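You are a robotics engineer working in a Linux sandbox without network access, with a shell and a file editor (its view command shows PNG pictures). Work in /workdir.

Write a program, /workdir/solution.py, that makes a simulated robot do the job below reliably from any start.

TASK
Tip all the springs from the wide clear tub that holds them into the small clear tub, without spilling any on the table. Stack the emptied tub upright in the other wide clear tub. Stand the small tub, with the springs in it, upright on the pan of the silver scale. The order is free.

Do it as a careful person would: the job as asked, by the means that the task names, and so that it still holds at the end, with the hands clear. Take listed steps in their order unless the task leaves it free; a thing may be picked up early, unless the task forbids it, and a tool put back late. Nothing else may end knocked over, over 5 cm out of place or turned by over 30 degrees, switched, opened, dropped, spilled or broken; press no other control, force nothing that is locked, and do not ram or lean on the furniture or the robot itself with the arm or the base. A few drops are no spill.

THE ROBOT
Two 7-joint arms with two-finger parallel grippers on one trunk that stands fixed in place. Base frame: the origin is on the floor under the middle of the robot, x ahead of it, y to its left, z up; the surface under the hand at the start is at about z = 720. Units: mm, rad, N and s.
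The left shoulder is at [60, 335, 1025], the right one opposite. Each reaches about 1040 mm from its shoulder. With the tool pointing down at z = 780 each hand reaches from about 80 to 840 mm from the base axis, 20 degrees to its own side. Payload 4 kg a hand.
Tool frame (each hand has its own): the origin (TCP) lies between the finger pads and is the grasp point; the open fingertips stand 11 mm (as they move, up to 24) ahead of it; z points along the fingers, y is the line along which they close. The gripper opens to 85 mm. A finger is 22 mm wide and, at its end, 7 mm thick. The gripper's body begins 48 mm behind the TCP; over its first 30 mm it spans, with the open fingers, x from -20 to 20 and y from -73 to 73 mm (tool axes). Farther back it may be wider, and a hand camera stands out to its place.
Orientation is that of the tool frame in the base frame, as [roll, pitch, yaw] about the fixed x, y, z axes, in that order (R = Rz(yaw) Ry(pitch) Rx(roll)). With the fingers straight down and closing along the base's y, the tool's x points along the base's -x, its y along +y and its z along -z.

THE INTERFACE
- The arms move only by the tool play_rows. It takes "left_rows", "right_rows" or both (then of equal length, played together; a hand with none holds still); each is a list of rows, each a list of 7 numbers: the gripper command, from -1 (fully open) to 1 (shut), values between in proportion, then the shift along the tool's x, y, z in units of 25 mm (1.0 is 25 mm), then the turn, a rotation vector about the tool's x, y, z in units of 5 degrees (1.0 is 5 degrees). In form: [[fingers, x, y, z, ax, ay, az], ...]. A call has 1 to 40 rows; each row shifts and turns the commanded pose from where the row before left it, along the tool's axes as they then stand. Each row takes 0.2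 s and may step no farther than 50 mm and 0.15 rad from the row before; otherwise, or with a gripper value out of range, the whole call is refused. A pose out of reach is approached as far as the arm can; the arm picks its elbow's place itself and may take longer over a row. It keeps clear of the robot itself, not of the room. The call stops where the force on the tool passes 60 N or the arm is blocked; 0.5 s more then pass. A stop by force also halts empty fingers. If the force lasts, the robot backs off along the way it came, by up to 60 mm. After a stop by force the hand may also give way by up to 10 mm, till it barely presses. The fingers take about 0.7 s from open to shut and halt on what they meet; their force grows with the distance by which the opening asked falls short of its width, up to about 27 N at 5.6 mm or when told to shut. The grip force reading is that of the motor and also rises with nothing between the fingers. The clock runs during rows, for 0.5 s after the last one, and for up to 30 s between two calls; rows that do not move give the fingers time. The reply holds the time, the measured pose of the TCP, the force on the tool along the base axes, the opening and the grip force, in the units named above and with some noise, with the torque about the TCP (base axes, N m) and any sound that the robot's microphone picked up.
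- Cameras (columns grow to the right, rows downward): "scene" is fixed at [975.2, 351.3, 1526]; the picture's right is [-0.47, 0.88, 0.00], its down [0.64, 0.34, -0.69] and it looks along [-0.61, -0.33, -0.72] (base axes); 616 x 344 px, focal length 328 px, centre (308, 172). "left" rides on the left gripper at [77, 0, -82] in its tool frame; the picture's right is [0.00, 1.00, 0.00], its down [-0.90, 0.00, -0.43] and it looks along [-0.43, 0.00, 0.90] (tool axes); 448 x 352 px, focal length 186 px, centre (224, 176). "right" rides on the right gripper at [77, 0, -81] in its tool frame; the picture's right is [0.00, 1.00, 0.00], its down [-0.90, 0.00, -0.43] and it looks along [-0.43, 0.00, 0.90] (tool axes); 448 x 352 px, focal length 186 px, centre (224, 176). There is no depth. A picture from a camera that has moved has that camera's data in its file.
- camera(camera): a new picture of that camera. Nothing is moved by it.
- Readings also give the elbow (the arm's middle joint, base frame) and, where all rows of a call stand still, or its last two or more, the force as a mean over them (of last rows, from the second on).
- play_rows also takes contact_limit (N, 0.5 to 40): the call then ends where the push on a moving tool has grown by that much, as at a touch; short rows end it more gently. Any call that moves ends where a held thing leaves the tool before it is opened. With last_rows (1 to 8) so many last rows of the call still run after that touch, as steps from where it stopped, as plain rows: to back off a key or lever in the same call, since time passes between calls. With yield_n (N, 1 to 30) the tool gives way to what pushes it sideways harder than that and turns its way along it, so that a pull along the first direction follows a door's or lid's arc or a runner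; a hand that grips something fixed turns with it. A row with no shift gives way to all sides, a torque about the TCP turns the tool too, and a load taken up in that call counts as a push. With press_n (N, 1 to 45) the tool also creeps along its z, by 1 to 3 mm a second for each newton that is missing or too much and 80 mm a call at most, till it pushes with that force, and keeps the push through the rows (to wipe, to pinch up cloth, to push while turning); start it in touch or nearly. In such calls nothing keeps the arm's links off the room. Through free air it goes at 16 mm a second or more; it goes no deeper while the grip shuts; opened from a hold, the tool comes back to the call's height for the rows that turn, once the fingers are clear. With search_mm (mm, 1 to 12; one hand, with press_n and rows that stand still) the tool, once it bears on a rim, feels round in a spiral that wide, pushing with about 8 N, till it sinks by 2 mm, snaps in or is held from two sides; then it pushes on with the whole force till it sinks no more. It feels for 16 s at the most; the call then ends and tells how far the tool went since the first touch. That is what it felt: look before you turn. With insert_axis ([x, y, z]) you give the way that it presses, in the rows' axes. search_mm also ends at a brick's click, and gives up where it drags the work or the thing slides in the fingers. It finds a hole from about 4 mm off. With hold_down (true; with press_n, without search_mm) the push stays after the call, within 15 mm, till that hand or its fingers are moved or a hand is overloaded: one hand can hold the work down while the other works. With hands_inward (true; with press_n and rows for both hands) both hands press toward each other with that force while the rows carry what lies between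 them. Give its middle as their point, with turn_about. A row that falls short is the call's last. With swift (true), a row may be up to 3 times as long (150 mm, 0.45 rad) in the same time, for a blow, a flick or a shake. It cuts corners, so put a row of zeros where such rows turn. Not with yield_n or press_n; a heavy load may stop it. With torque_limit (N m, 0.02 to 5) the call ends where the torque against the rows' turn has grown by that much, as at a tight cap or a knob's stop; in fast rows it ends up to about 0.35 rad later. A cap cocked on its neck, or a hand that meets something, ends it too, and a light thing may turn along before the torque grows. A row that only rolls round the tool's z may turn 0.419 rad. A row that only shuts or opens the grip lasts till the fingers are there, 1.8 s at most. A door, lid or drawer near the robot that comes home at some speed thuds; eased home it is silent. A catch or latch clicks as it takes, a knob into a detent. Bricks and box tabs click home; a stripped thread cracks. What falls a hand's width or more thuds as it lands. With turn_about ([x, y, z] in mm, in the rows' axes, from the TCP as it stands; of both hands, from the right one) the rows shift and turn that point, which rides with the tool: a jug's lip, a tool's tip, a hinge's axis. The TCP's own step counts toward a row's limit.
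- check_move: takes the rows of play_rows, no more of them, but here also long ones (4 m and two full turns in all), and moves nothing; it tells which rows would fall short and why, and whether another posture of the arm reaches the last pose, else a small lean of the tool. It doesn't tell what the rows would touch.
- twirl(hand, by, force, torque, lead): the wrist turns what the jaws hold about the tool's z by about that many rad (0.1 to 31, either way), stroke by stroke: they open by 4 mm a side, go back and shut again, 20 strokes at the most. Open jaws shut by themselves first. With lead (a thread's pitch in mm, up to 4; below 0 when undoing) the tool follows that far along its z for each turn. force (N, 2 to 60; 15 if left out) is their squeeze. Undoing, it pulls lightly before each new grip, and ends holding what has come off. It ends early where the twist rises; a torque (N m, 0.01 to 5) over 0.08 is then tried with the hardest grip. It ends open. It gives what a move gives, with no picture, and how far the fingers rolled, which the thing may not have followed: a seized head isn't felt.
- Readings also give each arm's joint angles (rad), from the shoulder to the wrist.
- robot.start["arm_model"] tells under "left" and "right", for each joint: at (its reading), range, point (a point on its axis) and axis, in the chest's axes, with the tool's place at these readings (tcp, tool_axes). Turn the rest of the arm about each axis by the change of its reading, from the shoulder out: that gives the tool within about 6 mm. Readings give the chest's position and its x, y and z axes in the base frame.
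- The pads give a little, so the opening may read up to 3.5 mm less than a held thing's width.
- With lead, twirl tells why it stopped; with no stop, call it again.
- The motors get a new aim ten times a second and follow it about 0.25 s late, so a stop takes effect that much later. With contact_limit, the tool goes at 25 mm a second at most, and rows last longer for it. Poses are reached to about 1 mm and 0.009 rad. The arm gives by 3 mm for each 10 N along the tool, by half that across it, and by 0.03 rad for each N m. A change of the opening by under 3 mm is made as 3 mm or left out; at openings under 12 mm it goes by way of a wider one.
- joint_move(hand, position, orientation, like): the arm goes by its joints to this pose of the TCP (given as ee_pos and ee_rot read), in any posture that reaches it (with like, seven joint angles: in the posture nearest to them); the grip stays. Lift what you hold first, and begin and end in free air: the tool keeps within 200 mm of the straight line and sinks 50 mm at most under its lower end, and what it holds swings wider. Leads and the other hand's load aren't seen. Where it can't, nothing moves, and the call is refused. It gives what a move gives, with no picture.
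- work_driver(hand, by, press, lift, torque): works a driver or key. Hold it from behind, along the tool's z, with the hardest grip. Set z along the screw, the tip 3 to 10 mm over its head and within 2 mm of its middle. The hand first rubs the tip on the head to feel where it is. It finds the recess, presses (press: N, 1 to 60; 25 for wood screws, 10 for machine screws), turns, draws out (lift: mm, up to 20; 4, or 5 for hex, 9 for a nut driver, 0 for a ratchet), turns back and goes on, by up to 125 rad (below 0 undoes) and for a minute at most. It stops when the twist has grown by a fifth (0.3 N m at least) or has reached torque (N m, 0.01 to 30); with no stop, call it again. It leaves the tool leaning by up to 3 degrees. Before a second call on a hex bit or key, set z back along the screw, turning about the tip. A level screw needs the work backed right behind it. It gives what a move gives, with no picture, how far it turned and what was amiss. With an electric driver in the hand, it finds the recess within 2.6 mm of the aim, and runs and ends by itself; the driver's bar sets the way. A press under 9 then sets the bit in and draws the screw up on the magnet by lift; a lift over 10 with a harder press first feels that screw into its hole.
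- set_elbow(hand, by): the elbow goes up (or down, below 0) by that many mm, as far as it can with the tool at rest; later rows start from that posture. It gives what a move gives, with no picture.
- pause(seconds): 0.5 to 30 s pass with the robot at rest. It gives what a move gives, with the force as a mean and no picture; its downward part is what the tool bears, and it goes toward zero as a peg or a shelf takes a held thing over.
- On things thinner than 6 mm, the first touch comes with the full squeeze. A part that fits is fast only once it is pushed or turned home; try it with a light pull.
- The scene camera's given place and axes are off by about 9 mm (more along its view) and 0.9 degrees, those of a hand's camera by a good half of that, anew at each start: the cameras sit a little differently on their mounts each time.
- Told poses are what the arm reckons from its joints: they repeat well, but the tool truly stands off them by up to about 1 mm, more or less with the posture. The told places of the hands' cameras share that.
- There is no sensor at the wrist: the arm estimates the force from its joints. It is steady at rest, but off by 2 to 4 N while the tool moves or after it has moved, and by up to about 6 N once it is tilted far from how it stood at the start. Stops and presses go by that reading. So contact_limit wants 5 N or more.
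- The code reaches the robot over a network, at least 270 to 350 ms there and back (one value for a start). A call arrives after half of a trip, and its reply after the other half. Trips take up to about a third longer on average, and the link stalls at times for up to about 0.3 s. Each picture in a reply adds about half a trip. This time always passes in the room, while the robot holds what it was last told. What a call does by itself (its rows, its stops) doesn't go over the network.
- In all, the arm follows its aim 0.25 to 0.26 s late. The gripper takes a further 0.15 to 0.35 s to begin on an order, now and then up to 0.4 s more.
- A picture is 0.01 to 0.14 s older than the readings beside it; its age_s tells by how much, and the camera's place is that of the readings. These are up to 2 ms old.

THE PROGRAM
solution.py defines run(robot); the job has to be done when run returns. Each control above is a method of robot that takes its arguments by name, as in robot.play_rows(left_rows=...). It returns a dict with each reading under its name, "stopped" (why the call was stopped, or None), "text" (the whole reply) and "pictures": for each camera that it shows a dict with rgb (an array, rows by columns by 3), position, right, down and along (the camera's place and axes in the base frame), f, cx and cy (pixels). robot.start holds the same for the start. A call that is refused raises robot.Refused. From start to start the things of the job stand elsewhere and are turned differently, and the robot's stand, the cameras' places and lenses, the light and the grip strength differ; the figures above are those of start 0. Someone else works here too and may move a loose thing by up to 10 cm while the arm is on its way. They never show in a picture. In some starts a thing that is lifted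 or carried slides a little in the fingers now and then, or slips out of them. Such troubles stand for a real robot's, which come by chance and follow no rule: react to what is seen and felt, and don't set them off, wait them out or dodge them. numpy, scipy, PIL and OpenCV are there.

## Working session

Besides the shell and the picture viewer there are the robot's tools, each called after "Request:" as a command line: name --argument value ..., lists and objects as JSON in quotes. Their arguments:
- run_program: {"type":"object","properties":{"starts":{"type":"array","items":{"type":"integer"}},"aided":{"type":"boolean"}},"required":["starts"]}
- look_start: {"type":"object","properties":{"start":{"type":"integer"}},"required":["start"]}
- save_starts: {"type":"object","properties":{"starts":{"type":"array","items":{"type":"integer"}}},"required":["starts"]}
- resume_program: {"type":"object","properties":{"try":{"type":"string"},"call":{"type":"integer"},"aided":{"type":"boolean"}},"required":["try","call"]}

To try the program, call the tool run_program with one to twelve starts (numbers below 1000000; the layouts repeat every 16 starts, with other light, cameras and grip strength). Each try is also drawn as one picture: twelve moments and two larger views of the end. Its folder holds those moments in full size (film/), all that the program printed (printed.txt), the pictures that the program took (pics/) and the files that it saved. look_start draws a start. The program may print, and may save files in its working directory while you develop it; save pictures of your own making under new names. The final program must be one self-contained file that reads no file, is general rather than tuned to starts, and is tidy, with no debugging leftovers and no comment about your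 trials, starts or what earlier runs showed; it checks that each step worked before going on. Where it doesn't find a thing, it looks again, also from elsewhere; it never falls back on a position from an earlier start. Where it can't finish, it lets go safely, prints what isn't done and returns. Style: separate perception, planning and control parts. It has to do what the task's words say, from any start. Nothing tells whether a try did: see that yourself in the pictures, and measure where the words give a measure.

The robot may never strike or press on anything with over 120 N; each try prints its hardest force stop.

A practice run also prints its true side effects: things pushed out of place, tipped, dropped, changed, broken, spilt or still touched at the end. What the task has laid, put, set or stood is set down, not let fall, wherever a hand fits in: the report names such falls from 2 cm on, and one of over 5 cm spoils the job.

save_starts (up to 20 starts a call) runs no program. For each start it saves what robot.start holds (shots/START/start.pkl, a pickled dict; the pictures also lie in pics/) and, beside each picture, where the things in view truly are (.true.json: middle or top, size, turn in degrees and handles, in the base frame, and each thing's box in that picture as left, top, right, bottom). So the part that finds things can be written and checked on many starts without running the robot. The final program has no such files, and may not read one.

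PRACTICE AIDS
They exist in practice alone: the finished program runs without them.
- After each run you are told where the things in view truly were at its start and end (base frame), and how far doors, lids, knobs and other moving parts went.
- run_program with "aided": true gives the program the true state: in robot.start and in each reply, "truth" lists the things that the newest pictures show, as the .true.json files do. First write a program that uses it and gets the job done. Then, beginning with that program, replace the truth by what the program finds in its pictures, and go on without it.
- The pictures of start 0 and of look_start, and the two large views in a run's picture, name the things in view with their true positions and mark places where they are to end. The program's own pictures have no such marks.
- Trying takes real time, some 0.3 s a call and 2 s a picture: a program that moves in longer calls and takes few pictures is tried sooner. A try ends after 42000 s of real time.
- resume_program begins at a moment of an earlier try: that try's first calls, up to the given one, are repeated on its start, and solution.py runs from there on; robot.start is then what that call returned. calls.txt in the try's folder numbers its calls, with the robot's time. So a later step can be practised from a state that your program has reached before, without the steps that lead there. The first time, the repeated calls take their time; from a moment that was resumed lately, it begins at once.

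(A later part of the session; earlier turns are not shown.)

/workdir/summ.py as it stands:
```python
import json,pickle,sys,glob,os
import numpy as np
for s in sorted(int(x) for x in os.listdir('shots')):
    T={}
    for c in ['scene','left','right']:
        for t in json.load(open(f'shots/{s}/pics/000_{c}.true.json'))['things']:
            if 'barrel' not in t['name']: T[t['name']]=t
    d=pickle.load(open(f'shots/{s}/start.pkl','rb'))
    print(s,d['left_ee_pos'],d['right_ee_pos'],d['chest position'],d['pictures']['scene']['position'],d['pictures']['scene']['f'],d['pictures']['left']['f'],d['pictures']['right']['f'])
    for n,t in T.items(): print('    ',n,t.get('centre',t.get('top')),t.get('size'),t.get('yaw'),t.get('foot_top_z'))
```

Request:
run_program --starts '[100,101,102,103,104,105,106,107,108,109,110,111]' --aided true

```text
start 100: the program ran to its end; ended at 188 s after 93 calls; force stops 0; side effects: none; picture: runs/015_start100/film.png
truly, at the start (base frame, mm): clear spring tub middle [316.0, 236.0, 751.0], turned 68.0 degrees; small packing tub middle [430.0, -88.0, 748.0], turned 180.0 degrees; empty clear tub middle [664.0, -131.0, 751.0], turned -2.0 degrees; small scale pan top [740.0, 52.0, 738.0], turned 180.0 degrees; cord lock barrel middle [451.0, 197.0, 725.0], turned 165.0 degrees; cord lock barrel middle [494.0, 239.0, 725.0], turned -124.0 degrees; cord lock barrel middle [513.0, 254.0, 725.0], turned -46.0 degrees; finished cord lock middle [388.0, -275.0, 729.0], turned 77.0 degrees; finished cord lock middle [510.0, -325.0, 725.0], turned -70.0 degrees; cord lock barrel middle [533.0, 253.0, 725.0], turned 14.0 degrees; finished cord lock middle [388.0, -235.0, 729.0], turned 108.0 degrees; cord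 lock barrel middle [552.0, 326.0, 750.0], turned 127.0 degrees; cord lock barrel middle [515.0, 293.0, 725.0], turned -26.0 degrees; cord lock barrel middle [545.0, 287.0, 731.0], turned 115.0 degrees; cord lock barrel middle [525.0, 286.0, 725.0], turned -37.0 degrees; cord lock barrel middle [524.0, 325.0, 735.0], turned 101.0 degrees
truly, at the end (base frame, mm): clear spring tub middle [667.0, -130.0, 775.0], turned 22.0 degrees; small packing tub middle [739.0, 50.0, 766.0], turned 176.0 degrees; empty clear tub middle [666.0, -131.0, 751.0], turned -1.0 degrees; small scale pan top [740.0, 52.0, 738.0], turned 180.0 degrees; small scale middle [740.0, 70.0, 729.0], turned 180.0 degrees; cord lock plunger middle [594.0, 35.0, 723.0], turned 155.0 degrees; small scale tare button middle [685.0, 156.0, 739.0], slid to -0.0 (shut 0.0, open 2.0); cord lock plunger middle [594.0, 84.0, 723.0], turned -133.0 degrees; cord lock plunger middle [548.0, 37.0, 723.0], turned -136.0 degrees; cord lock plunger middle [553.0, 75.0, 723.0], turned -8.0 degrees; cord lock plunger middle [551.0, 111.0, 723.0], turned -67.0 degrees; cord lock plunger middle [538.0, 92.0, 723.0], turned 8.0 degrees; cord lock plunger middle [503.0, 50.0, 723.0], turned 111.0 degrees; cord lock plunger middle [519.0, 110.0, 723.0], turned -127.0 degrees; cord lock barrel middle [649.0, 288.0, 735.0], turned 15.0 degrees; cord lock barrel middle [413.0, 2.0, 725.0], turned -85.0 degrees
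truly, parts that move: small scale tare button slides from 0 (shut) to 2 (open) mm: -0 at the start, -0 to -0 on the way, -0 at the end; cord lock button slides from 0 (shut) to 5 (open) mm: -0 at the start, -0 to -0 on the way, -0 at the end
Done.

start 101: the program ran to its end; ended at 253 s after 122 calls; force stops 0; side effects: none; picture: runs/015_start101/film.png
truly, at the start (base frame, mm): clear spring tub middle [310.0, 106.0, 751.0], turned -73.0 degrees; small packing tub middle [430.0, -188.0, 748.0], turned 180.0 degrees; empty clear tub middle [578.0, -298.0, 751.0], turned 175.0 degrees; small scale pan top [740.0, -48.0, 738.0], turned 180.0 degrees; small scale tare button middle [685.0, 56.0, 739.0], slid to -0.0 (shut 0.0, open 2.0); cord lock barrel middle [451.0, 97.0, 725.0], turned 165.0 degrees; cord lock barrel middle [494.0, 139.0, 725.0], turned -124.0 degrees; cord lock barrel middle [533.0, 153.0, 725.0], turned 14.0 degrees; cord lock barrel middle [513.0, 154.0, 725.0], turned -46.0 degrees; cord lock barrel middle [545.0, 187.0, 731.0], turned 115.0 degrees; cord lock barrel middle [413.0, -98.0, 725.0], turned -85.0 degrees; finished cord lock middle [388.0, -375.0, 729.0], turned 77.0 degrees; cord lock barrel middle [552.0, 226.0, 750.0], turned 127.0 degrees; cord lock barrel middle [571.0, 229.0, 752.0], turned -160.0 degrees; cord lock barrel middle [564.0, 204.0, 737.0], turned -25.0 degrees; finished cord lock middle [510.0, -425.0, 725.0], turned -70.0 degrees
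truly, at the end (base frame, mm): clear spring tub middle [580.0, -298.0, 778.0], turned -129.0 degrees; small packing tub middle [736.0, -48.0, 766.0], turned 178.0 degrees; empty clear tub middle [579.0, -298.0, 751.0], turned 175.0 degrees; small scale pan top [740.0, -48.0, 738.0], turned 180.0 degrees; small scale middle [740.0, -30.0, 729.0], turned 180.0 degrees; cord lock plunger middle [594.0, -65.0, 723.0], turned 155.0 degrees; small scale tare button middle [685.0, 56.0, 739.0], slid to -0.0 (shut 0.0, open 2.0); cord lock plunger middle [594.0, -16.0, 723.0], turned -133.0 degrees; cord lock plunger middle [548.0, -63.0, 723.0], turned -136.0 degrees; cord lock plunger middle [553.0, -25.0, 723.0], turned -8.0 degrees; cord lock plunger middle [551.0, 11.0, 723.0], turned -67.0 degrees; cord lock plunger middle [538.0, -8.0, 723.0], turned 8.0 degrees; cord lock plunger middle [503.0, -50.0, 723.0], turned 111.0 degrees; cord lock plunger middle [519.0, 10.0, 723.0], turned -127.0 degrees; cord lock barrel middle [649.0, 188.0, 735.0], turned 15.0 degrees; cord lock barrel middle [633.0, 186.0, 725.0], turned -163.0 degrees
truly, parts that move: small scale tare button slides from 0 (shut) to 2 (open) mm: -0 at the start, -0 to -0 on the way, -0 at the end; cord lock button slides from 0 (shut) to 5 (open) mm: -0 at the start, -0 to -0 on the way, -0 at the end
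Setback: stopped in row 11 (right hand): the held thing left the tool; the commanded pose is now the measured one
Done.

start 102: the program ran to its end; ended at 183 s after 93 calls; force stops 0; side effects: none; picture: runs/015_start102/film.png
truly, at the start (base frame, mm): clear spring tub middle [361.0, 208.0, 751.0], turned 122.0 degrees; small packing tub middle [480.0, -138.0, 748.0], turned 180.0 degrees; empty clear tub middle [736.0, -204.0, 751.0], turned 162.0 degrees; small scale pan top [790.0, 2.0, 738.0], turned 180.0 degrees; cord lock barrel middle [501.0, 147.0, 725.0], turned 165.0 degrees; cord lock barrel middle [390.0, 20.0, 725.0], turned 180.0 degrees; cord lock barrel middle [544.0, 189.0, 725.0], turned -124.0 degrees; cord lock barrel middle [350.0, 20.0, 725.0], turned 180.0 degrees; cord lock barrel middle [563.0, 204.0, 725.0], turned -46.0 degrees; cord lock barrel middle [389.0, -26.0, 725.0], turned 93.0 degrees; cord lock barrel middle [583.0, 203.0, 725.0], turned 14.0 degrees; cord lock barrel middle [463.0, -48.0, 725.0], turned -85.0 degrees; cord lock barrel middle [430.0, -56.0, 725.0], turned -5.0 degrees; cord lock barrel middle [565.0, 243.0, 725.0], turned -26.0 degrees; cord lock barrel middle [575.0, 236.0, 725.0], turned -37.0 degrees; cord lock barrel middle [595.0, 237.0, 731.0], turned 115.0 degrees
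truly, at the end (base frame, mm): clear spring tub middle [736.0, -204.0, 775.0], turned 71.0 degrees; small packing tub middle [788.0, 1.0, 766.0], turned 179.0 degrees; empty clear tub middle [736.0, -204.0, 751.0], turned 162.0 degrees; small scale pan top [790.0, 2.0, 738.0], turned 180.0 degrees; small scale middle [790.0, 20.0, 729.0], turned 180.0 degrees; small scale tare button middle [735.0, 106.0, 739.0], slid to -0.0 (shut 0.0, open 2.0); cord lock plunger middle [644.0, -15.0, 723.0], turned 155.0 degrees; cord lock plunger middle [644.0, 34.0, 723.0], turned -133.0 degrees; cord lock plunger middle [598.0, -13.0, 723.0], turned -136.0 degrees; cord lock plunger middle [603.0, 25.0, 723.0], turned -8.0 degrees; cord lock plunger middle [601.0, 61.0, 723.0], turned -67.0 degrees; cord lock plunger middle [588.0, 42.0, 723.0], turned 8.0 degrees; cord lock plunger middle [553.0, 0.0, 723.0], turned 111.0 degrees; cord lock plunger middle [569.0, 60.0, 723.0], turned -127.0 degrees; cord lock barrel middle [699.0, 238.0, 735.0], turned 15.0 degrees; cord lock barrel middle [683.0, 236.0, 725.0], turned -163.0 degrees
truly, parts that move: small scale tare button slides from 0 (shut) to 2 (open) mm: -0 at the start, -0 to -0 on the way, -0 at the end; cord lock button slides from 0 (shut) to 5 (open) mm: -0 at the start, -0 to -0 on the way, -0 at the end
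Done.

start 103: the program ran to its end; ended at 193 s after 93 calls; force stops 0; side effects: none; picture: runs/015_start103/film.png
truly, at the start (base frame, mm): clear spring tub middle [299.0, 191.0, 751.0], turned 4.0 degrees; small packing tub middle [430.0, -138.0, 748.0], turned 180.0 degrees; empty clear tub middle [566.0, -133.0, 751.0], turned -2.0 degrees; small scale pan top [740.0, 2.0, 738.0], turned 180.0 degrees; finished cord lock middle [388.0, -285.0, 729.0], turned 108.0 degrees; cord lock barrel middle [451.0, 147.0, 725.0], turned 165.0 degrees; finished cord lock middle [345.0, -285.0, 729.0], turned 62.0 degrees; green parts tray middle [345.0, -305.0, 737.0], turned -178.0 degrees; finished cord lock middle [388.0, -325.0, 729.0], turned 77.0 degrees; cord lock barrel middle [494.0, 189.0, 725.0], turned -124.0 degrees; finished cord lock middle [301.0, -285.0, 729.0], turned -113.0 degrees; finished cord lock middle [345.0, -325.0, 729.0], turned 107.0 degrees; cord lock barrel middle [513.0, 204.0, 725.0], turned -46.0 degrees; cord lock barrel middle [380.0, -56.0, 725.0], turned -5.0 degrees; cord lock barrel middle [552.0, 276.0, 750.0], turned 127.0 degrees; cord lock barrel middle [413.0, -48.0, 725.0], turned -85.0 degrees
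truly, at the end (base frame, mm): clear spring tub middle [567.0, -133.0, 775.0], turned -2.0 degrees; small packing tub middle [737.0, 1.0, 766.0], turned 178.0 degrees; empty clear tub middle [567.0, -133.0, 751.0], turned -2.0 degrees; small scale pan top [740.0, 2.0, 738.0], turned 180.0 degrees; small scale middle [740.0, 20.0, 729.0], turned 180.0 degrees; cord lock plunger middle [594.0, -15.0, 723.0], turned 155.0 degrees; small scale tare button middle [685.0, 106.0, 739.0], slid to -0.0 (shut 0.0, open 2.0); cord lock plunger middle [594.0, 34.0, 723.0], turned -133.0 degrees; cord lock plunger middle [548.0, -13.0, 723.0], turned -136.0 degrees; cord lock plunger middle [553.0, 25.0, 723.0], turned -8.0 degrees; cord lock plunger middle [551.0, 61.0, 723.0], turned -67.0 degrees; cord lock plunger middle [538.0, 42.0, 723.0], turned 8.0 degrees; cord lock plunger middle [503.0, 0.0, 723.0], turned 111.0 degrees; cord lock plunger middle [519.0, 60.0, 723.0], turned -127.0 degrees; cord lock barrel middle [649.0, 238.0, 735.0], turned 15.0 degrees; cord lock barrel middle [657.0, 248.0, 730.0], turned 34.0 degrees
truly, parts that move: small scale tare button slides from 0 (shut) to 2 (open) mm: -0 at the start, -0 to -0 on the way, -0 at the end; cord lock button slides from 0 (shut) to 5 (open) mm: -0 at the start, -0 to -0 on the way, -0 at the end
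Done.

start 104: the program ran to its end; ended at 199 s after 93 calls; force stops 0; side effects: none; picture: runs/015_start104/film.png
truly, at the start (base frame, mm): clear spring tub middle [375.0, 130.0, 751.0], turned -81.0 degrees; small packing tub middle [480.0, -187.0, 748.0], turned -180.0 degrees; empty clear tub middle [663.0, -225.0, 751.0], turned 88.0 degrees; small scale pan top [790.0, -48.0, 738.0], turned 180.0 degrees; finished cord lock middle [438.0, -375.0, 729.0], turned 77.0 degrees; finished cord lock middle [438.0, -335.0, 729.0], turned 108.0 degrees; finished cord lock middle [395.0, -375.0, 729.0], turned 107.0 degrees; green parts tray middle [395.0, -355.0, 737.0], turned -178.0 degrees; finished cord lock middle [395.0, -335.0, 729.0], turned 62.0 degrees; finished cord lock middle [560.0, -425.0, 725.0], turned -70.0 degrees; red parts tray middle [390.0, -490.0, 737.0], turned 177.0 degrees; finished cord lock middle [352.0, -375.0, 729.0], turned -107.0 degrees; finished cord lock middle [352.0, -335.0, 729.0], turned -113.0 degrees; finished cord lock middle [615.0, -400.0, 725.0], turned 25.0 degrees; half-moulded barrel middle [352.0, -502.0, 729.0], turned -50.0 degrees; finished cord lock middle [672.0, -435.0, 725.0], turned 70.0 degrees
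truly, at the end (base frame, mm): clear spring tub middle [664.0, -225.0, 777.0], turned -118.0 degrees; small packing tub middle [786.0, -48.0, 766.0], turned -177.0 degrees; empty clear tub middle [664.0, -224.0, 751.0], turned 89.0 degrees; small scale pan top [790.0, -48.0, 738.0], turned 180.0 degrees; small scale middle [790.0, -30.0, 729.0], turned 180.0 degrees; small scale tare button middle [735.0, 56.0, 739.0], slid to -0.0 (shut 0.0, open 2.0); cord lock plunger middle [644.0, -65.0, 723.0], turned 155.0 degrees; cord lock plunger middle [644.0, -16.0, 723.0], turned -132.0 degrees; cord lock plunger middle [603.0, -24.0, 723.0], turned -8.0 degrees; cord lock plunger middle [598.0, -63.0, 723.0], turned -136.0 degrees; cord lock plunger middle [601.0, 11.0, 723.0], turned -67.0 degrees; cord lock plunger middle [588.0, -8.0, 723.0], turned 8.0 degrees; cord lock plunger middle [553.0, -50.0, 723.0], turned 111.0 degrees; cord lock plunger middle [569.0, 10.0, 723.0], turned -127.0 degrees; cord lock barrel middle [699.0, 188.0, 735.0], turned 15.0 degrees; cord lock barrel middle [583.0, 153.0, 725.0], turned 14.0 degrees
truly, parts that move: small scale tare button slides from 0 (shut) to 2 (open) mm: -0 at the start, -0 to -0 on the way, -0 at the end; cord lock button slides from 0 (shut) to 5 (open) mm: -0 at the start, -0 to -0 on the way, -0 at the end
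Done.

start 105: the program ran to its end; ended at 188 s after 93 calls; force stops 0; side effects: none; picture: runs/015_start105/film.png
truly, at the start (base frame, mm): clear spring tub middle [321.0, 83.0, 751.0], turned -79.0 degrees; small packing tub middle [430.0, -188.0, 748.0], turned 180.0 degrees; empty clear tub middle [636.0, -248.0, 751.0], turned 164.0 degrees; small scale pan top [740.0, -48.0, 738.0], turned 180.0 degrees; finished cord lock middle [388.0, -335.0, 729.0], turned 108.0 degrees; finished cord lock middle [388.0, -375.0, 729.0], turned 77.0 degrees; finished cord lock middle [345.0, -335.0, 729.0], turned 62.0 degrees; green parts tray middle [345.0, -355.0, 737.0], turned -178.0 degrees; finished cord lock middle [345.0, -375.0, 729.0], turned 107.0 degrees; finished cord lock middle [510.0, -425.0, 725.0], turned -70.0 degrees; finished cord lock middle [565.0, -400.0, 725.0], turned 25.0 degrees; finished cord lock middle [301.0, -335.0, 729.0], turned -113.0 degrees; cord lock button middle [291.0, -331.0, 729.0], slid to -0.0 (shut 0.0, open 5.0); finished cord lock middle [301.0, -375.0, 729.0], turned -107.0 degrees; cord lock button middle [291.0, -372.0, 729.0], slid to -0.0 (shut 0.0, open 5.0); cord lock barrel middle [451.0, 97.0, 725.0], turned 165.0 degrees
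truly, at the end (base frame, mm): clear spring tub middle [638.0, -248.0, 775.0], turned -129.0 degrees; small packing tub middle [738.0, -48.0, 766.0], turned -178.0 degrees; empty clear tub middle [638.0, -248.0, 751.0], turned 164.0 degrees; small scale pan top [740.0, -48.0, 738.0], turned 180.0 degrees; small scale middle [740.0, -30.0, 729.0], turned 180.0 degrees; small scale tare button middle [685.0, 56.0, 739.0], slid to -0.0 (shut 0.0, open 2.0); cord lock plunger middle [594.0, -65.0, 723.0], turned 155.0 degrees; cord lock plunger middle [594.0, -16.0, 723.0], turned -133.0 degrees; cord lock plunger middle [548.0, -63.0, 723.0], turned -136.0 degrees; cord lock plunger middle [553.0, -25.0, 723.0], turned -8.0 degrees; cord lock plunger middle [551.0, 11.0, 723.0], turned -67.0 degrees; cord lock plunger middle [538.0, -8.0, 723.0], turned 8.0 degrees; cord lock plunger middle [503.0, -50.0, 723.0], turned 111.0 degrees; cord lock plunger middle [519.0, 10.0, 723.0], turned -127.0 degrees; cord lock barrel middle [649.0, 188.0, 735.0], turned 15.0 degrees; cord lock barrel middle [633.0, 186.0, 725.0], turned -163.0 degrees
truly, parts that move: cord lock button slides from 0 (shut) to 5 (open) mm: -0 at the start, -0 to -0 on the way, -0 at the end; small scale tare button slides from 0 (shut) to 2 (open) mm: -0 at the start, -0 to -0 on the way, -0 at the end
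Done.

start 106: the program ran to its end; ended at 197 s after 93 calls; force stops 0; side effects: none; picture: runs/015_start106/film.png
truly, at the start (base frame, mm): clear spring tub middle [272.0, 189.0, 751.0], turned 4.0 degrees; small packing tub middle [380.0, -138.0, 748.0], turned 180.0 degrees; empty clear tub middle [577.0, -224.0, 751.0], turned -67.0 degrees; small scale pan top [690.0, 2.0, 738.0], turned 180.0 degrees; cord lock barrel middle [401.0, 147.0, 725.0], turned 165.0 degrees; cord lock barrel middle [444.0, 189.0, 725.0], turned -124.0 degrees; cord lock barrel middle [463.0, 204.0, 725.0], turned -46.0 degrees; cord lock barrel middle [483.0, 203.0, 725.0], turned 14.0 degrees; cord lock barrel middle [363.0, -48.0, 725.0], turned -85.0 degrees; small scale tare button middle [635.0, 106.0, 739.0], slid to -0.0 (shut 0.0, open 2.0); cord lock barrel middle [495.0, 237.0, 731.0], turned 115.0 degrees; cord lock barrel middle [502.0, 276.0, 750.0], turned 127.0 degrees; cord lock barrel middle [521.0, 279.0, 752.0], turned -160.0 degrees; cord lock barrel middle [475.0, 236.0, 725.0], turned -37.0 degrees; cord lock barrel middle [514.0, 254.0, 737.0], turned -25.0 degrees; cord lock barrel middle [290.0, 20.0, 725.0], turned 180.0 degrees
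truly, at the end (base frame, mm): clear spring tub middle [579.0, -224.0, 775.0], turned -45.0 degrees; small packing tub middle [690.0, 2.0, 766.0], turned 176.0 degrees; empty clear tub middle [578.0, -224.0, 751.0], turned -67.0 degrees; small scale pan top [690.0, 2.0, 738.0], turned 180.0 degrees; small scale middle [690.0, 20.0, 729.0], turned 180.0 degrees; cord lock plunger middle [544.0, -15.0, 723.0], turned 155.0 degrees; small scale tare button middle [635.0, 106.0, 739.0], slid to -0.0 (shut 0.0, open 2.0); cord lock plunger middle [544.0, 34.0, 723.0], turned -133.0 degrees; cord lock plunger middle [498.0, -13.0, 723.0], turned -136.0 degrees; cord lock plunger middle [503.0, 25.0, 723.0], turned -8.0 degrees; cord lock plunger middle [501.0, 61.0, 723.0], turned -67.0 degrees; cord lock plunger middle [488.0, 42.0, 723.0], turned 8.0 degrees; cord lock plunger middle [453.0, 0.0, 723.0], turned 111.0 degrees; cord lock plunger middle [469.0, 60.0, 723.0], turned -127.0 degrees; cord lock barrel middle [599.0, 238.0, 735.0], turned 15.0 degrees; cord lock barrel middle [583.0, 236.0, 725.0], turned -163.0 degrees
truly, parts that move: small scale tare button slides from 0 (shut) to 2 (open) mm: -0 at the start, -0 to -0 on the way, -0 at the end; cord lock button slides from 0 (shut) to 5 (open) mm: -0 at the start, -0 to -0 on the way, -0 at the end
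Done.

start 107: the program ran to its end; ended at 192 s after 93 calls; force stops 0; side effects: none; picture: runs/015_start107/film.png
truly, at the start (base frame, mm): clear spring tub middle [334.0, 229.0, 751.0], turned -179.0 degrees; small packing tub middle [430.0, -138.0, 748.0], turned 180.0 degrees; empty clear tub middle [679.0, -220.0, 751.0], turned -91.0 degrees; small scale pan top [740.0, 2.0, 738.0], turned 180.0 degrees; finished cord lock middle [388.0, -285.0, 729.0], turned 108.0 degrees; cord lock barrel middle [451.0, 147.0, 725.0], turned 165.0 degrees; cord lock plunger middle [479.0, 136.0, 723.0], turned -40.0 degrees; cord lock plunger middle [479.0, 155.0, 723.0], turned 98.0 degrees; finished cord lock middle [388.0, -325.0, 729.0], turned 77.0 degrees; cord lock plunger middle [466.0, 174.0, 723.0], turned 16.0 degrees; cord lock barrel middle [494.0, 189.0, 725.0], turned -124.0 degrees; finished cord lock middle [510.0, -375.0, 725.0], turned -70.0 degrees; finished cord lock middle [565.0, -350.0, 725.0], turned 25.0 degrees; finished cord lock middle [345.0, -285.0, 729.0], turned 62.0 degrees; green parts tray middle [345.0, -305.0, 737.0], turned -178.0 degrees; cord lock barrel middle [513.0, 204.0, 725.0], turned -46.0 degrees
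truly, at the end (base frame, mm): clear spring tub middle [683.0, -220.0, 775.0], turned 134.0 degrees; small packing tub middle [738.0, 1.0, 766.0], turned 178.0 degrees; empty clear tub middle [682.0, -219.0, 751.0], turned -91.0 degrees; small scale pan top [740.0, 2.0, 738.0], turned 180.0 degrees; small scale middle [740.0, 20.0, 729.0], turned 180.0 degrees; cord lock plunger middle [594.0, -15.0, 723.0], turned 155.0 degrees; small scale tare button middle [685.0, 106.0, 739.0], slid to -0.0 (shut 0.0, open 2.0); cord lock plunger middle [594.0, 34.0, 723.0], turned -133.0 degrees; cord lock plunger middle [548.0, -13.0, 723.0], turned -136.0 degrees; cord lock plunger middle [553.0, 25.0, 723.0], turned -8.0 degrees; cord lock plunger middle [551.0, 61.0, 723.0], turned -67.0 degrees; cord lock plunger middle [538.0, 42.0, 723.0], turned 8.0 degrees; cord lock plunger middle [503.0, 0.0, 723.0], turned 111.0 degrees; cord lock plunger middle [519.0, 60.0, 723.0], turned -127.0 degrees; cord lock barrel middle [649.0, 238.0, 735.0], turned 15.0 degrees; cord lock barrel middle [633.0, 236.0, 725.0], turned -163.0 degrees
truly, parts that move: cord lock button slides from 0 (shut) to 5 (open) mm: -0 at the start, -0 to -0 on the way, -0 at the end; small scale tare button slides from 0 (shut) to 2 (open) mm: -0 at the start, -0 to -0 on the way, -0 at the end
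Done.

start 108: the program ran to its end; ended at 203 s after 98 calls; force stops 0; side effects: none; picture: runs/015_start108/film.png
truly, at the start (base frame, mm): clear spring tub middle [300.0, 230.0, 751.0], turned -96.0 degrees; small packing tub middle [430.0, -88.0, 748.0], turned 180.0 degrees; empty clear tub middle [618.0, -169.0, 751.0], turned 171.0 degrees; small scale pan top [740.0, 52.0, 738.0], turned 180.0 degrees; cord lock barrel middle [451.0, 197.0, 725.0], turned 165.0 degrees; finished cord lock middle [388.0, -235.0, 729.0], turned 108.0 degrees; cord lock barrel middle [494.0, 239.0, 725.0], turned -124.0 degrees; finished cord lock middle [345.0, -235.0, 729.0], turned 62.0 degrees; finished cord lock middle [388.0, -275.0, 729.0], turned 77.0 degrees; green parts tray middle [345.0, -255.0, 737.0], turned -178.0 degrees; cord lock barrel middle [513.0, 254.0, 725.0], turned -46.0 degrees; finished cord lock middle [345.0, -275.0, 729.0], turned 107.0 degrees; cord lock barrel middle [533.0, 253.0, 725.0], turned 14.0 degrees; cord lock barrel middle [340.0, 70.0, 725.0], turned 180.0 degrees; cord lock barrel middle [552.0, 326.0, 750.0], turned 127.0 degrees; finished cord lock middle [301.0, -235.0, 729.0], turned -113.0 degrees
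truly, at the end (base frame, mm): clear spring tub middle [620.0, -169.0, 775.0], turned -145.0 degrees; small packing tub middle [736.0, 51.0, 766.0], turned 177.0 degrees; empty clear tub middle [620.0, -170.0, 751.0], turned 170.0 degrees; small scale pan top [740.0, 52.0, 738.0], turned 180.0 degrees; small scale middle [740.0, 70.0, 729.0], turned 180.0 degrees; cord lock plunger middle [594.0, 35.0, 723.0], turned 155.0 degrees; small scale tare button middle [685.0, 156.0, 739.0], slid to -0.0 (shut 0.0, open 2.0); cord lock plunger middle [594.0, 84.0, 723.0], turned -133.0 degrees; cord lock plunger middle [548.0, 37.0, 723.0], turned -136.0 degrees; cord lock plunger middle [553.0, 75.0, 723.0], turned -8.0 degrees; cord lock plunger middle [551.0, 111.0, 723.0], turned -67.0 degrees; cord lock plunger middle [538.0, 92.0, 723.0], turned 8.0 degrees; cord lock plunger middle [503.0, 50.0, 723.0], turned 111.0 degrees; cord lock plunger middle [519.0, 110.0, 723.0], turned -127.0 degrees; cord lock barrel middle [413.0, 2.0, 725.0], turned -85.0 degrees; cord lock barrel middle [533.0, 253.0, 725.0], turned 14.0 degrees
truly, parts that move: small scale tare button slides from 0 (shut) to 2 (open) mm: -0 at the start, -0 to -0 on the way, -0 at the end; cord lock button slides from 0 (shut) to 5 (open) mm: -0 at the start, -0 to -0 on the way, -0 at the end
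Done.

start 109: the program ran to its end; ended at 197 s after 93 calls; force stops 0; side effects: none; picture: runs/015_start109/film.png
truly, at the start (base frame, mm): clear spring tub middle [255.0, 147.0, 751.0], turned -18.0 degrees; small packing tub middle [380.0, -188.0, 748.0], turned 180.0 degrees; empty clear tub middle [551.0, -266.0, 751.0], turned 1.0 degrees; small scale pan top [690.0, -48.0, 738.0], turned 180.0 degrees; finished cord lock middle [338.0, -335.0, 729.0], turned 108.0 degrees; finished cord lock middle [295.0, -335.0, 729.0], turned 62.0 degrees; cord lock barrel middle [401.0, 97.0, 725.0], turned 165.0 degrees; green parts tray middle [295.0, -355.0, 737.0], turned -178.0 degrees; finished cord lock middle [338.0, -375.0, 729.0], turned 77.0 degrees; cord lock barrel middle [444.0, 139.0, 725.0], turned -124.0 degrees; finished cord lock middle [295.0, -375.0, 729.0], turned 107.0 degrees; finished cord lock middle [251.0, -335.0, 729.0], turned -113.0 degrees; cord lock barrel middle [463.0, 154.0, 725.0], turned -46.0 degrees; cord lock barrel middle [483.0, 153.0, 725.0], turned 14.0 degrees; small scale tare button middle [635.0, 56.0, 739.0], slid to -0.0 (shut 0.0, open 2.0); cord lock barrel middle [502.0, 226.0, 750.0], turned 127.0 degrees
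truly, at the end (base frame, mm): clear spring tub middle [552.0, -266.0, 778.0], turned -76.0 degrees; small packing tub middle [688.0, -48.0, 766.0], turned -180.0 degrees; empty clear tub middle [552.0, -266.0, 751.0], turned 1.0 degrees; small scale pan top [690.0, -48.0, 738.0], turned 180.0 degrees; small scale middle [690.0, -30.0, 729.0], turned 180.0 degrees; small scale tare button middle [635.0, 56.0, 739.0], slid to -0.0 (shut 0.0, open 2.0); cord lock plunger middle [544.0, -65.0, 723.0], turned 155.0 degrees; cord lock plunger middle [544.0, -16.0, 723.0], turned -133.0 degrees; cord lock plunger middle [498.0, -63.0, 723.0], turned -136.0 degrees; cord lock plunger middle [503.0, -25.0, 723.0], turned -8.0 degrees; cord lock plunger middle [501.0, 11.0, 723.0], turned -67.0 degrees; cord lock plunger middle [488.0, -8.0, 723.0], turned 8.0 degrees; cord lock plunger middle [453.0, -50.0, 723.0], turned 111.0 degrees; cord lock plunger middle [469.0, 10.0, 723.0], turned -127.0 degrees; cord lock barrel middle [583.0, 186.0, 725.0], turned -163.0 degrees; cord lock barrel middle [483.0, 153.0, 725.0], turned 14.0 degrees
truly, parts that move: small scale tare button slides from 0 (shut) to 2 (open) mm: -0 at the start, -0 to -0 on the way, -0 at the end; cord lock button slides from 0 (shut) to 5 (open) mm: -0 at the start, -0 to -0 on the way, -0 at the end
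Done.

start 110: the program ran to its end; ended at 190 s after 93 calls; force stops 0; side effects: none; picture: runs/015_start110/film.png
truly, at the start (base frame, mm): clear spring tub middle [320.0, 218.0, 751.0], turned -28.0 degrees; small packing tub middle [430.0, -137.0, 748.0], turned -180.0 degrees; empty clear tub middle [654.0, -200.0, 751.0], turned -157.0 degrees; small scale pan top [740.0, 2.0, 738.0], turned 180.0 degrees; cord lock barrel middle [451.0, 147.0, 725.0], turned 165.0 degrees; cord lock barrel middle [494.0, 189.0, 725.0], turned -123.0 degrees; cord lock barrel middle [513.0, 204.0, 725.0], turned -46.0 degrees; cord lock barrel middle [533.0, 203.0, 725.0], turned 14.0 degrees; cord lock barrel middle [552.0, 276.0, 750.0], turned 127.0 degrees; cord lock barrel middle [545.0, 237.0, 731.0], turned 115.0 degrees; cord lock barrel middle [515.0, 244.0, 725.0], turned -26.0 degrees; cord lock barrel middle [525.0, 236.0, 725.0], turned -37.0 degrees; cord lock barrel middle [524.0, 275.0, 735.0], turned 101.0 degrees; cord lock barrel middle [571.0, 279.0, 752.0], turned -160.0 degrees; cord lock barrel middle [564.0, 254.0, 737.0], turned -25.0 degrees; cord lock barrel middle [482.0, 276.0, 725.0], turned 17.0 degrees
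truly, at the end (base frame, mm): clear spring tub middle [655.0, -201.0, 775.0], turned -70.0 degrees; small packing tub middle [737.0, 1.0, 766.0], turned 178.0 degrees; empty clear tub middle [655.0, -201.0, 751.0], turned -160.0 degrees; small scale pan top [740.0, 2.0, 738.0], turned -180.0 degrees; small scale middle [740.0, 20.0, 729.0], turned -180.0 degrees; cord lock plunger middle [594.0, -15.0, 723.0], turned 155.0 degrees; small scale tare button middle [685.0, 106.0, 739.0], slid to -0.0 (shut 0.0, open 2.0); cord lock plunger middle [594.0, 34.0, 723.0], turned -132.0 degrees; cord lock plunger middle [548.0, -13.0, 723.0], turned -136.0 degrees; cord lock plunger middle [553.0, 26.0, 723.0], turned -8.0 degrees; cord lock plunger middle [551.0, 61.0, 723.0], turned -67.0 degrees; cord lock plunger middle [538.0, 42.0, 723.0], turned 8.0 degrees; cord lock plunger middle [503.0, 0.0, 723.0], turned 111.0 degrees; cord lock plunger middle [519.0, 60.0, 723.0], turned -127.0 degrees; cord lock barrel middle [649.0, 238.0, 735.0], turned 15.0 degrees; cord lock barrel middle [533.0, 203.0, 725.0], turned 14.0 degrees
truly, parts that move: small scale tare button slides from 0 (shut) to 2 (open) mm: -0 at the start, -0 to -0 on the way, -0 at the end; cord lock button slides from 0 (shut) to 5 (open) mm: -0 at the start, -0 to -0 on the way, -0 at the end
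Done.

start 111: the program ran to its end; ended at 198 s after 93 calls; force stops 0; side effects: none; picture: runs/015_start111/film.png
truly, at the start (base frame, mm): clear spring tub middle [322.0, 160.0, 751.0], turned -84.0 degrees; small packing tub middle [430.0, -138.0, 748.0], turned 180.0 degrees; empty clear tub middle [568.0, -141.0, 751.0], turned 93.0 degrees; small scale pan top [740.0, 2.0, 738.0], turned 180.0 degrees; cord lock barrel middle [451.0, 147.0, 725.0], turned 165.0 degrees; cord lock barrel middle [494.0, 189.0, 725.0], turned -124.0 degrees; cord lock barrel middle [340.0, 20.0, 725.0], turned 180.0 degrees; cord lock barrel middle [513.0, 204.0, 725.0], turned -46.0 degrees; cord lock barrel middle [413.0, -48.0, 725.0], turned -85.0 degrees; cord lock barrel middle [533.0, 203.0, 725.0], turned 14.0 degrees; cord lock barrel middle [380.0, -56.0, 725.0], turned -5.0 degrees; cord lock barrel middle [339.0, -26.0, 725.0], turned 93.0 degrees; finished cord lock middle [388.0, -285.0, 729.0], turned 108.0 degrees; cord lock barrel middle [545.0, 237.0, 731.0], turned 115.0 degrees; cord lock barrel middle [300.0, 20.0, 725.0], turned 180.0 degrees; cord lock barrel middle [525.0, 236.0, 725.0], turned -37.0 degrees
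truly, at the end (base frame, mm): clear spring tub middle [570.0, -138.0, 777.0], turned -81.0 degrees; small packing tub middle [739.0, 1.0, 766.0], turned 178.0 degrees; empty clear tub middle [569.0, -139.0, 751.0], turned 95.0 degrees; small scale pan top [740.0, 2.0, 738.0], turned 180.0 degrees; small scale middle [740.0, 20.0, 729.0], turned 180.0 degrees; cord lock plunger middle [594.0, -15.0, 723.0], turned 155.0 degrees; small scale tare button middle [685.0, 106.0, 739.0], slid to -0.0 (shut 0.0, open 2.0); cord lock plunger middle [594.0, 34.0, 723.0], turned -133.0 degrees; cord lock plunger middle [548.0, -13.0, 723.0], turned -136.0 degrees; cord lock plunger middle [553.0, 25.0, 723.0], turned -8.0 degrees; cord lock plunger middle [551.0, 61.0, 723.0], turned -67.0 degrees; cord lock plunger middle [538.0, 42.0, 723.0], turned 8.0 degrees; cord lock plunger middle [503.0, 0.0, 723.0], turned 111.0 degrees; cord lock plunger middle [519.0, 60.0, 723.0], turned -127.0 degrees; cord lock barrel middle [649.0, 238.0, 735.0], turned 15.0 degrees; cord lock barrel middle [633.0, 236.0, 725.0], turned -163.0 degrees
truly, parts that move: small scale tare button slides from 0 (shut) to 2 (open) mm: -0 at the start, -0 to -0 on the way, -0 at the end; cord lock button slides from 0 (shut) to 5 (open) mm: -0 at the start, -0 to -0 on the way, -0 at the end
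Done.
```

```bash
cd /workdir/dev && python3 summ.py ../runs/015*; grep -n "left the tool" ../runs/015_start101/log.txt; awk '/left the tool/{print NR}' ../runs/015_start101/log.txt | head -1 | xargs -I{} sh -c 'sed -n "$(( {} - 14 )),$(( {} + 40 ))p" ../runs/015_start101/log.txt' | cut -c1-260
```

```text
015_start100; nudge small 0 other 2; spr depth 25 swing 3; sma depth 22 swing 1; pours 17; end z 775 tilt 2; stops ; unreach 0; Done.
015_start101; nudge small 0 other 1; spr depth 26 swing 4; sma depth 21 swing 1; pours 17; end z 778 tilt 2; stops stack.set_down,weigh.bring_over; unreach 0; Setback: stopped in row 11 (right hand): the held thing left the tool; the commanded pose is now the measured one | Done.
015_start102; nudge small 0 other 0; spr depth 26 swing 3; sma depth 22 swing 1; pours 17; end z 775 tilt 0; stops ; unreach 0; Done.
015_start103; nudge small 0 other 1; spr depth 22 swing 3; sma depth 21 swing 1; pours 17; end z 775 tilt 0; stops ; unreach 0; Done.
015_start104; nudge small 0 other 1; spr depth 27 swing 5; sma depth 21 swing 1; pours 17; end z 777 tilt 1; stops stack.set_down; unreach 0; Done.
015_start105; nudge small 0 other 2; spr depth 25 swing 3; sma depth 22 swing 0; pours 17; end z 775 tilt 0; stops ; unreach 0; Done.
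015_start106; nudge small 0 other 1; spr depth 26 swing 3; sma depth 21 swing 1; pours 17; end z 775 tilt 2; stops ; unreach 0; Done.
015_start107; nudge small 0 other 3; spr depth 27 swing 5; sma depth 22 swing 1; pours 17; end z 775 tilt 1; stops stack.set_down; unreach 0; Done.
015_start108; nudge small 0 other 2; spr depth 25 swing 3; sma depth 21 swing 1; pours 17 PRESS; end z 775 tilt 0; stops ; unreach 0; Done.
015_start109; nudge small 0 other 1; spr depth 20 swing 3; sma depth 22 swing 1; pours 17; end z 778 tilt 0; stops stack.set_down; unreach 0; Done.
015_start110; nudge small 0 other 1; spr depth 23 swing 3; sma depth 19 swing 2; pours 17; end z 775 tilt 1; stops ; unreach 0; Done.
015_start111; nudge small 0 other 2; spr depth 23 swing 3; sma depth 22 swing 1; pours 17; end z 777 tilt 1; stops stack.set_down; unreach 0; Done.
120:85 weigh.bring_over t 186.0 [507.3, -140.8, 819.2] F [-1.5, -1.4, 2.2] o 0.0 q [0.1, 0.7, -0.5, 1.9, 0.6, 0.6, 0.8] stopped in row 11 (right hand): the held thing left the tool; the commanded pose is now the measured one
   belief oth[578, -297, 783]/0 sma[429, -187, 775]/0 spr[578, -297, 809]/2
76 weigh.pick t 174.0 [378.3, -197.5, 810.8] F [-1.6, -1.9, 2.2] o 26.0 q [0.2, 0.5, -0.3, 2.3, 0.7, 0.3, 0.6]
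77 SNAP 31 weigh.pick clear s[580, -298, 778]/2 small p[430, -188, 748]/0 empty c[579, -298, 751]/0
   belief oth[578, -297, 783]/0 sma[429, -187, 775]/0 spr[578, -297, 809]/2
78 weigh.pick t 177.4 [383.1, -196.4, 778.2] F [-2.3, -2.5, 1.1] o 26.0 q [0.3, 0.5, -0.1, 2.3, 0.9, 0.1, 0.5]
79 SNAP 32 weigh.pick clear s[580, -298, 778]/2 small p[430, -188, 748]/0 empty c[579, -298, 751]/0
   belief oth[578, -297, 783]/0 spr[578, -297, 809]/2 held mid[429, -187, 747]/0 depth 21.3 swing [0.1, -0.1, -0.3]
80 weigh.pick t 179.8 [383.1, -196.3, 777.4] F [-1.8, -2.4, 1.1] o 4.1 q [0.3, 0.5, -0.1, 2.3, 0.9, 0.1, 0.5]
81 SNAP 33 weigh.pick.check_hold clear s[580, -298, 778]/2 small p[430, -187, 748]/0 empty c[579, -298, 751]/0
   belief oth[578, -297, 783]/0 spr[578, -297, 809]/2 held mid[429, -187, 747]/1 depth 22.0 swing [0.9, -0.3, 0.2]
82 weigh.pick t 182.4 [383.0, -196.4, 798.0] F [-1.2, -2.0, 0.0] o 4.1 q [0.2, 0.5, -0.3, 2.3, 0.8, 0.2, 0.6]
83 SNAP 34 weigh.pick.check_hold clear s[580, -298, 778]/2 small p[429, -187, 768]/0 empty c[579, -298, 751]/0
   belief oth[578, -297, 783]/0 spr[578, -297, 809]/2 held mid[429, -187, 768]/1 depth 22.1 swing [1.1, -0.3, 0.3]
84 check_move weigh.bring_over every row is in reach
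85 weigh.bring_over t 186.0 [507.3, -140.8, 819.2] F [-1.5, -1.4, 2.2] o 0.0 q [0.1, 0.7, -0.5, 1.9, 0.6, 0.6, 0.8] stopped in row 11 (right hand): the held thing left the tool; the commanded pose is now the measured one
86 free_the_hand.let_go t 187.6 [507.3, -140.6, 819.0] F [-2.4, -0.9, 1.2] o 16.0 q [0.1, 0.7, -0.5, 1.9, 0.6, 0.6, 0.8]
87 free_the_hand.let_go t 190.4 [492.5, -145.7, 908.0] F [-0.7, -1.1, 0.1] o 16.0 q [-0.0, 0.5, -0.6, 1.8, 0.5, 0.8, 0.9]
88 survey t 192.3 [492.4, -146.0, 980.3] F [0.1, -1.4, 2.6] o 16.0 q [-0.1, 0.4, -0.7, 1.7, 0.4, 1.0, 1.0]
89 survey t 194.5 [492.5, -146.0, 980.0] F [0.3, -1.2, 2.6] o 85.3 q [-0.1, 0.4, -0.7, 1.7, 0.4, 1.0, 1.0]
90 survey t 198.0 [366.7, 0.2, 1068.0] F [-1.5, -1.7, 1.0] o 85.3 q [0.2, 0.5, -1.1, 1.4, 0.5, 1.5, 1.9]
91 survey t 199.0 [366.7, -0.0, 1068.1] F [-1.3, -1.6, 1.3] o 85.3 q [0.2, 0.5, -1.1, 1.4, 0.5, 1.5, 1.9]
92 SNAP 35 survey clear s[580, -298, 778]/2 small p[499, -140, 748]/0 empty c[579, -298, 751]/0
   belief oth[578, -297, 783]/0 sma[429, -187, 776]/0 spr[578, -297, 809]/2
93 survey t 202.6 [635.4, -135.3, 986.6] F [-1.1, -0.6, 0.6] o 85.3 q [0.0, 0.9, -0.9, 0.9, 0.7, 1.6, 2.3]
94 SNAP 36 survey clear s[580, -298, 778]/2 small p[499, -140, 748]/0 empty c[579, -298, 751]/0
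   belief oth[578, -297, 783]/0 sma[429, -187, 776]/0 spr[578, -297, 809]/2
95 survey t 208.7 [584.4, -92.9, 1009.0] F [-1.2, -2.4, 1.9] o 85.3 q [0.3, 0.7, -0.4, 1.0, 0.2, 1.5, -0.4]
96 SNAP 37 survey clear s[580, -298, 778]/2 small p[499, -140, 748]/0 empty c[579, -298, 751]/0
   belief oth[578, -297, 783]/0 sma[429, -187, 776]/0 spr[578, -297, 809]/2
97 survey t 212.7 [569.9, 53.5, 978.7] F [1.0, -0.7, 0.8] o 85.3 q [0.5, 0.9, -0.6, 0.7, 0.5, 1.6, 0.7]
98 SNAP 38 survey clear s[580, -298, 778]/2 small p[499, -140, 748]/0 empty c[579, -298, 751]/0
   belief oth[578, -297, 783]/0 sma[429, -187, 776]/0 spr[578, -297, 809]/2
99 survey t 215.6 [379.4, 100.6, 978.7] F [0.5, -2.5, 2.0] o 85.3 q [0.5, 0.7, -0.8, 1.3, 0.5, 1.4, 1.0]
100 SNAP 39 survey clear s[580, -298, 778]/2 small p[499, -140, 748]/0 empty c[579, -298, 751]/0
   belief oth[580, -298, 782]/0 spr[579, -297, 810]/2 sma[498, -140, 776]/0
101 weigh.pick t 221.6 [379.0, 100.7, 978.4] F [0.7, -2.4, 1.4] o 25.6 q [0.5, 0.7, -0.8, 1.3, 0.5, 1.4, 1.0]
102 check_move weigh.pick every row is in reach
103 weigh.pick t 224.9 [439.1, -155.5, 867.0] F [-2.3, -1.6, 0.8] o 25.6 q [-0.0, 0.5, -0.6, 2.0, 0.6, 0.6, 0.8]
104 SNAP 40 weigh.pick clear s[580, -298, 778]/2 small p[499, -140, 748]/0 empty c[579, -298, 751]/0
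   belief oth[580, -298, 782]/0 spr[579, -297, 810]/2 sma[498, -139, 776]/0
105 weigh.pick t 227.4 [447.3, -152.7, 811.5] F [-1.6, -2.1, 2.5] o 25.6 q [0.1, 0.6, -0.5, 2.1, 0.7, 0.5, 0.7]
106 SNAP 41 weigh.pick clear s[580, -298, 778]/2 small p[499, -140, 748]/0 empty c[579, -298, 751]/0
   belief oth[580, -298, 782]/0 spr[579, -297, 810]/2 sma[497, -139, 776]/0
107 weigh.pick t 230.7 [452.8, -149.6, 777.9] F [-2.4, -1.6, -0.1] o 25.6 q [0.2, 0.7, -0.4, 2.1, 0.8, 0.4, 0.6]
108 SNAP 42 weigh.pick clear s[580, -298, 778]/2 small p[499, -140, 748]/0 empty c[579, -298, 751]/0
   belief oth[580, -298, 782]/0 spr[579, -297, 810]/2 held mid[498, -139, 747]/0 depth 21.6 swing [-0.1, 0.1, 0.2]
109 weigh.pick t 233.1 [452.7, -149.7, 777.2] F [-0.9, -1.4, 0.1] o 4.3 q [0.2, 0.7, -0.4, 2.1, 0.8, 0.4, 0.6]
110 SNAP 43 weigh.pick.check_hold clear s[580, -298, 778]/2 small p[499, -139, 748]/0 empty c[579, -298, 751]/0
   belief oth[580, -298, 782]/0 spr[579, -297, 810]/2 held mid[497, -139, 747]/0 depth 22.4 swing [0.1, 0.1, -0.2]
111 weigh.pick t 235.7 [453.7, -149.7, 797.5] F [-0.6, -2.4, -0.4] o 4.3 q [0.1, 0.6, -0.5, 2.0, 0.8, 0.5, 0.6]
112 SNAP 44 weigh.pick.check_hold clear s[580, -298, 778]/2 small p[500, -140, 768]/0 empty c[579, -298, 751]/0
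   belief oth[580, -298, 782]/0 spr[579, -297, 810]/2 held mid[499, -139, 767]/0 depth 22.0 swing [0.0, 0.3, -0.3]
113 check_move weigh.bring_over every row is in reach
114 weigh.bring_over t 240.9 [689.8, -56.2, 820.4] F [-1.4, -1.6, -0.9] o 4.3 q [0.2, 1.1, -0.6, 1.0, 0.6, 1.1, 1.1]
115 SNAP 45 weigh.check_hold clear s[580, -298, 778]/2 small p[736, -47, 791]/0 empty c[579, -298, 751]/0
```

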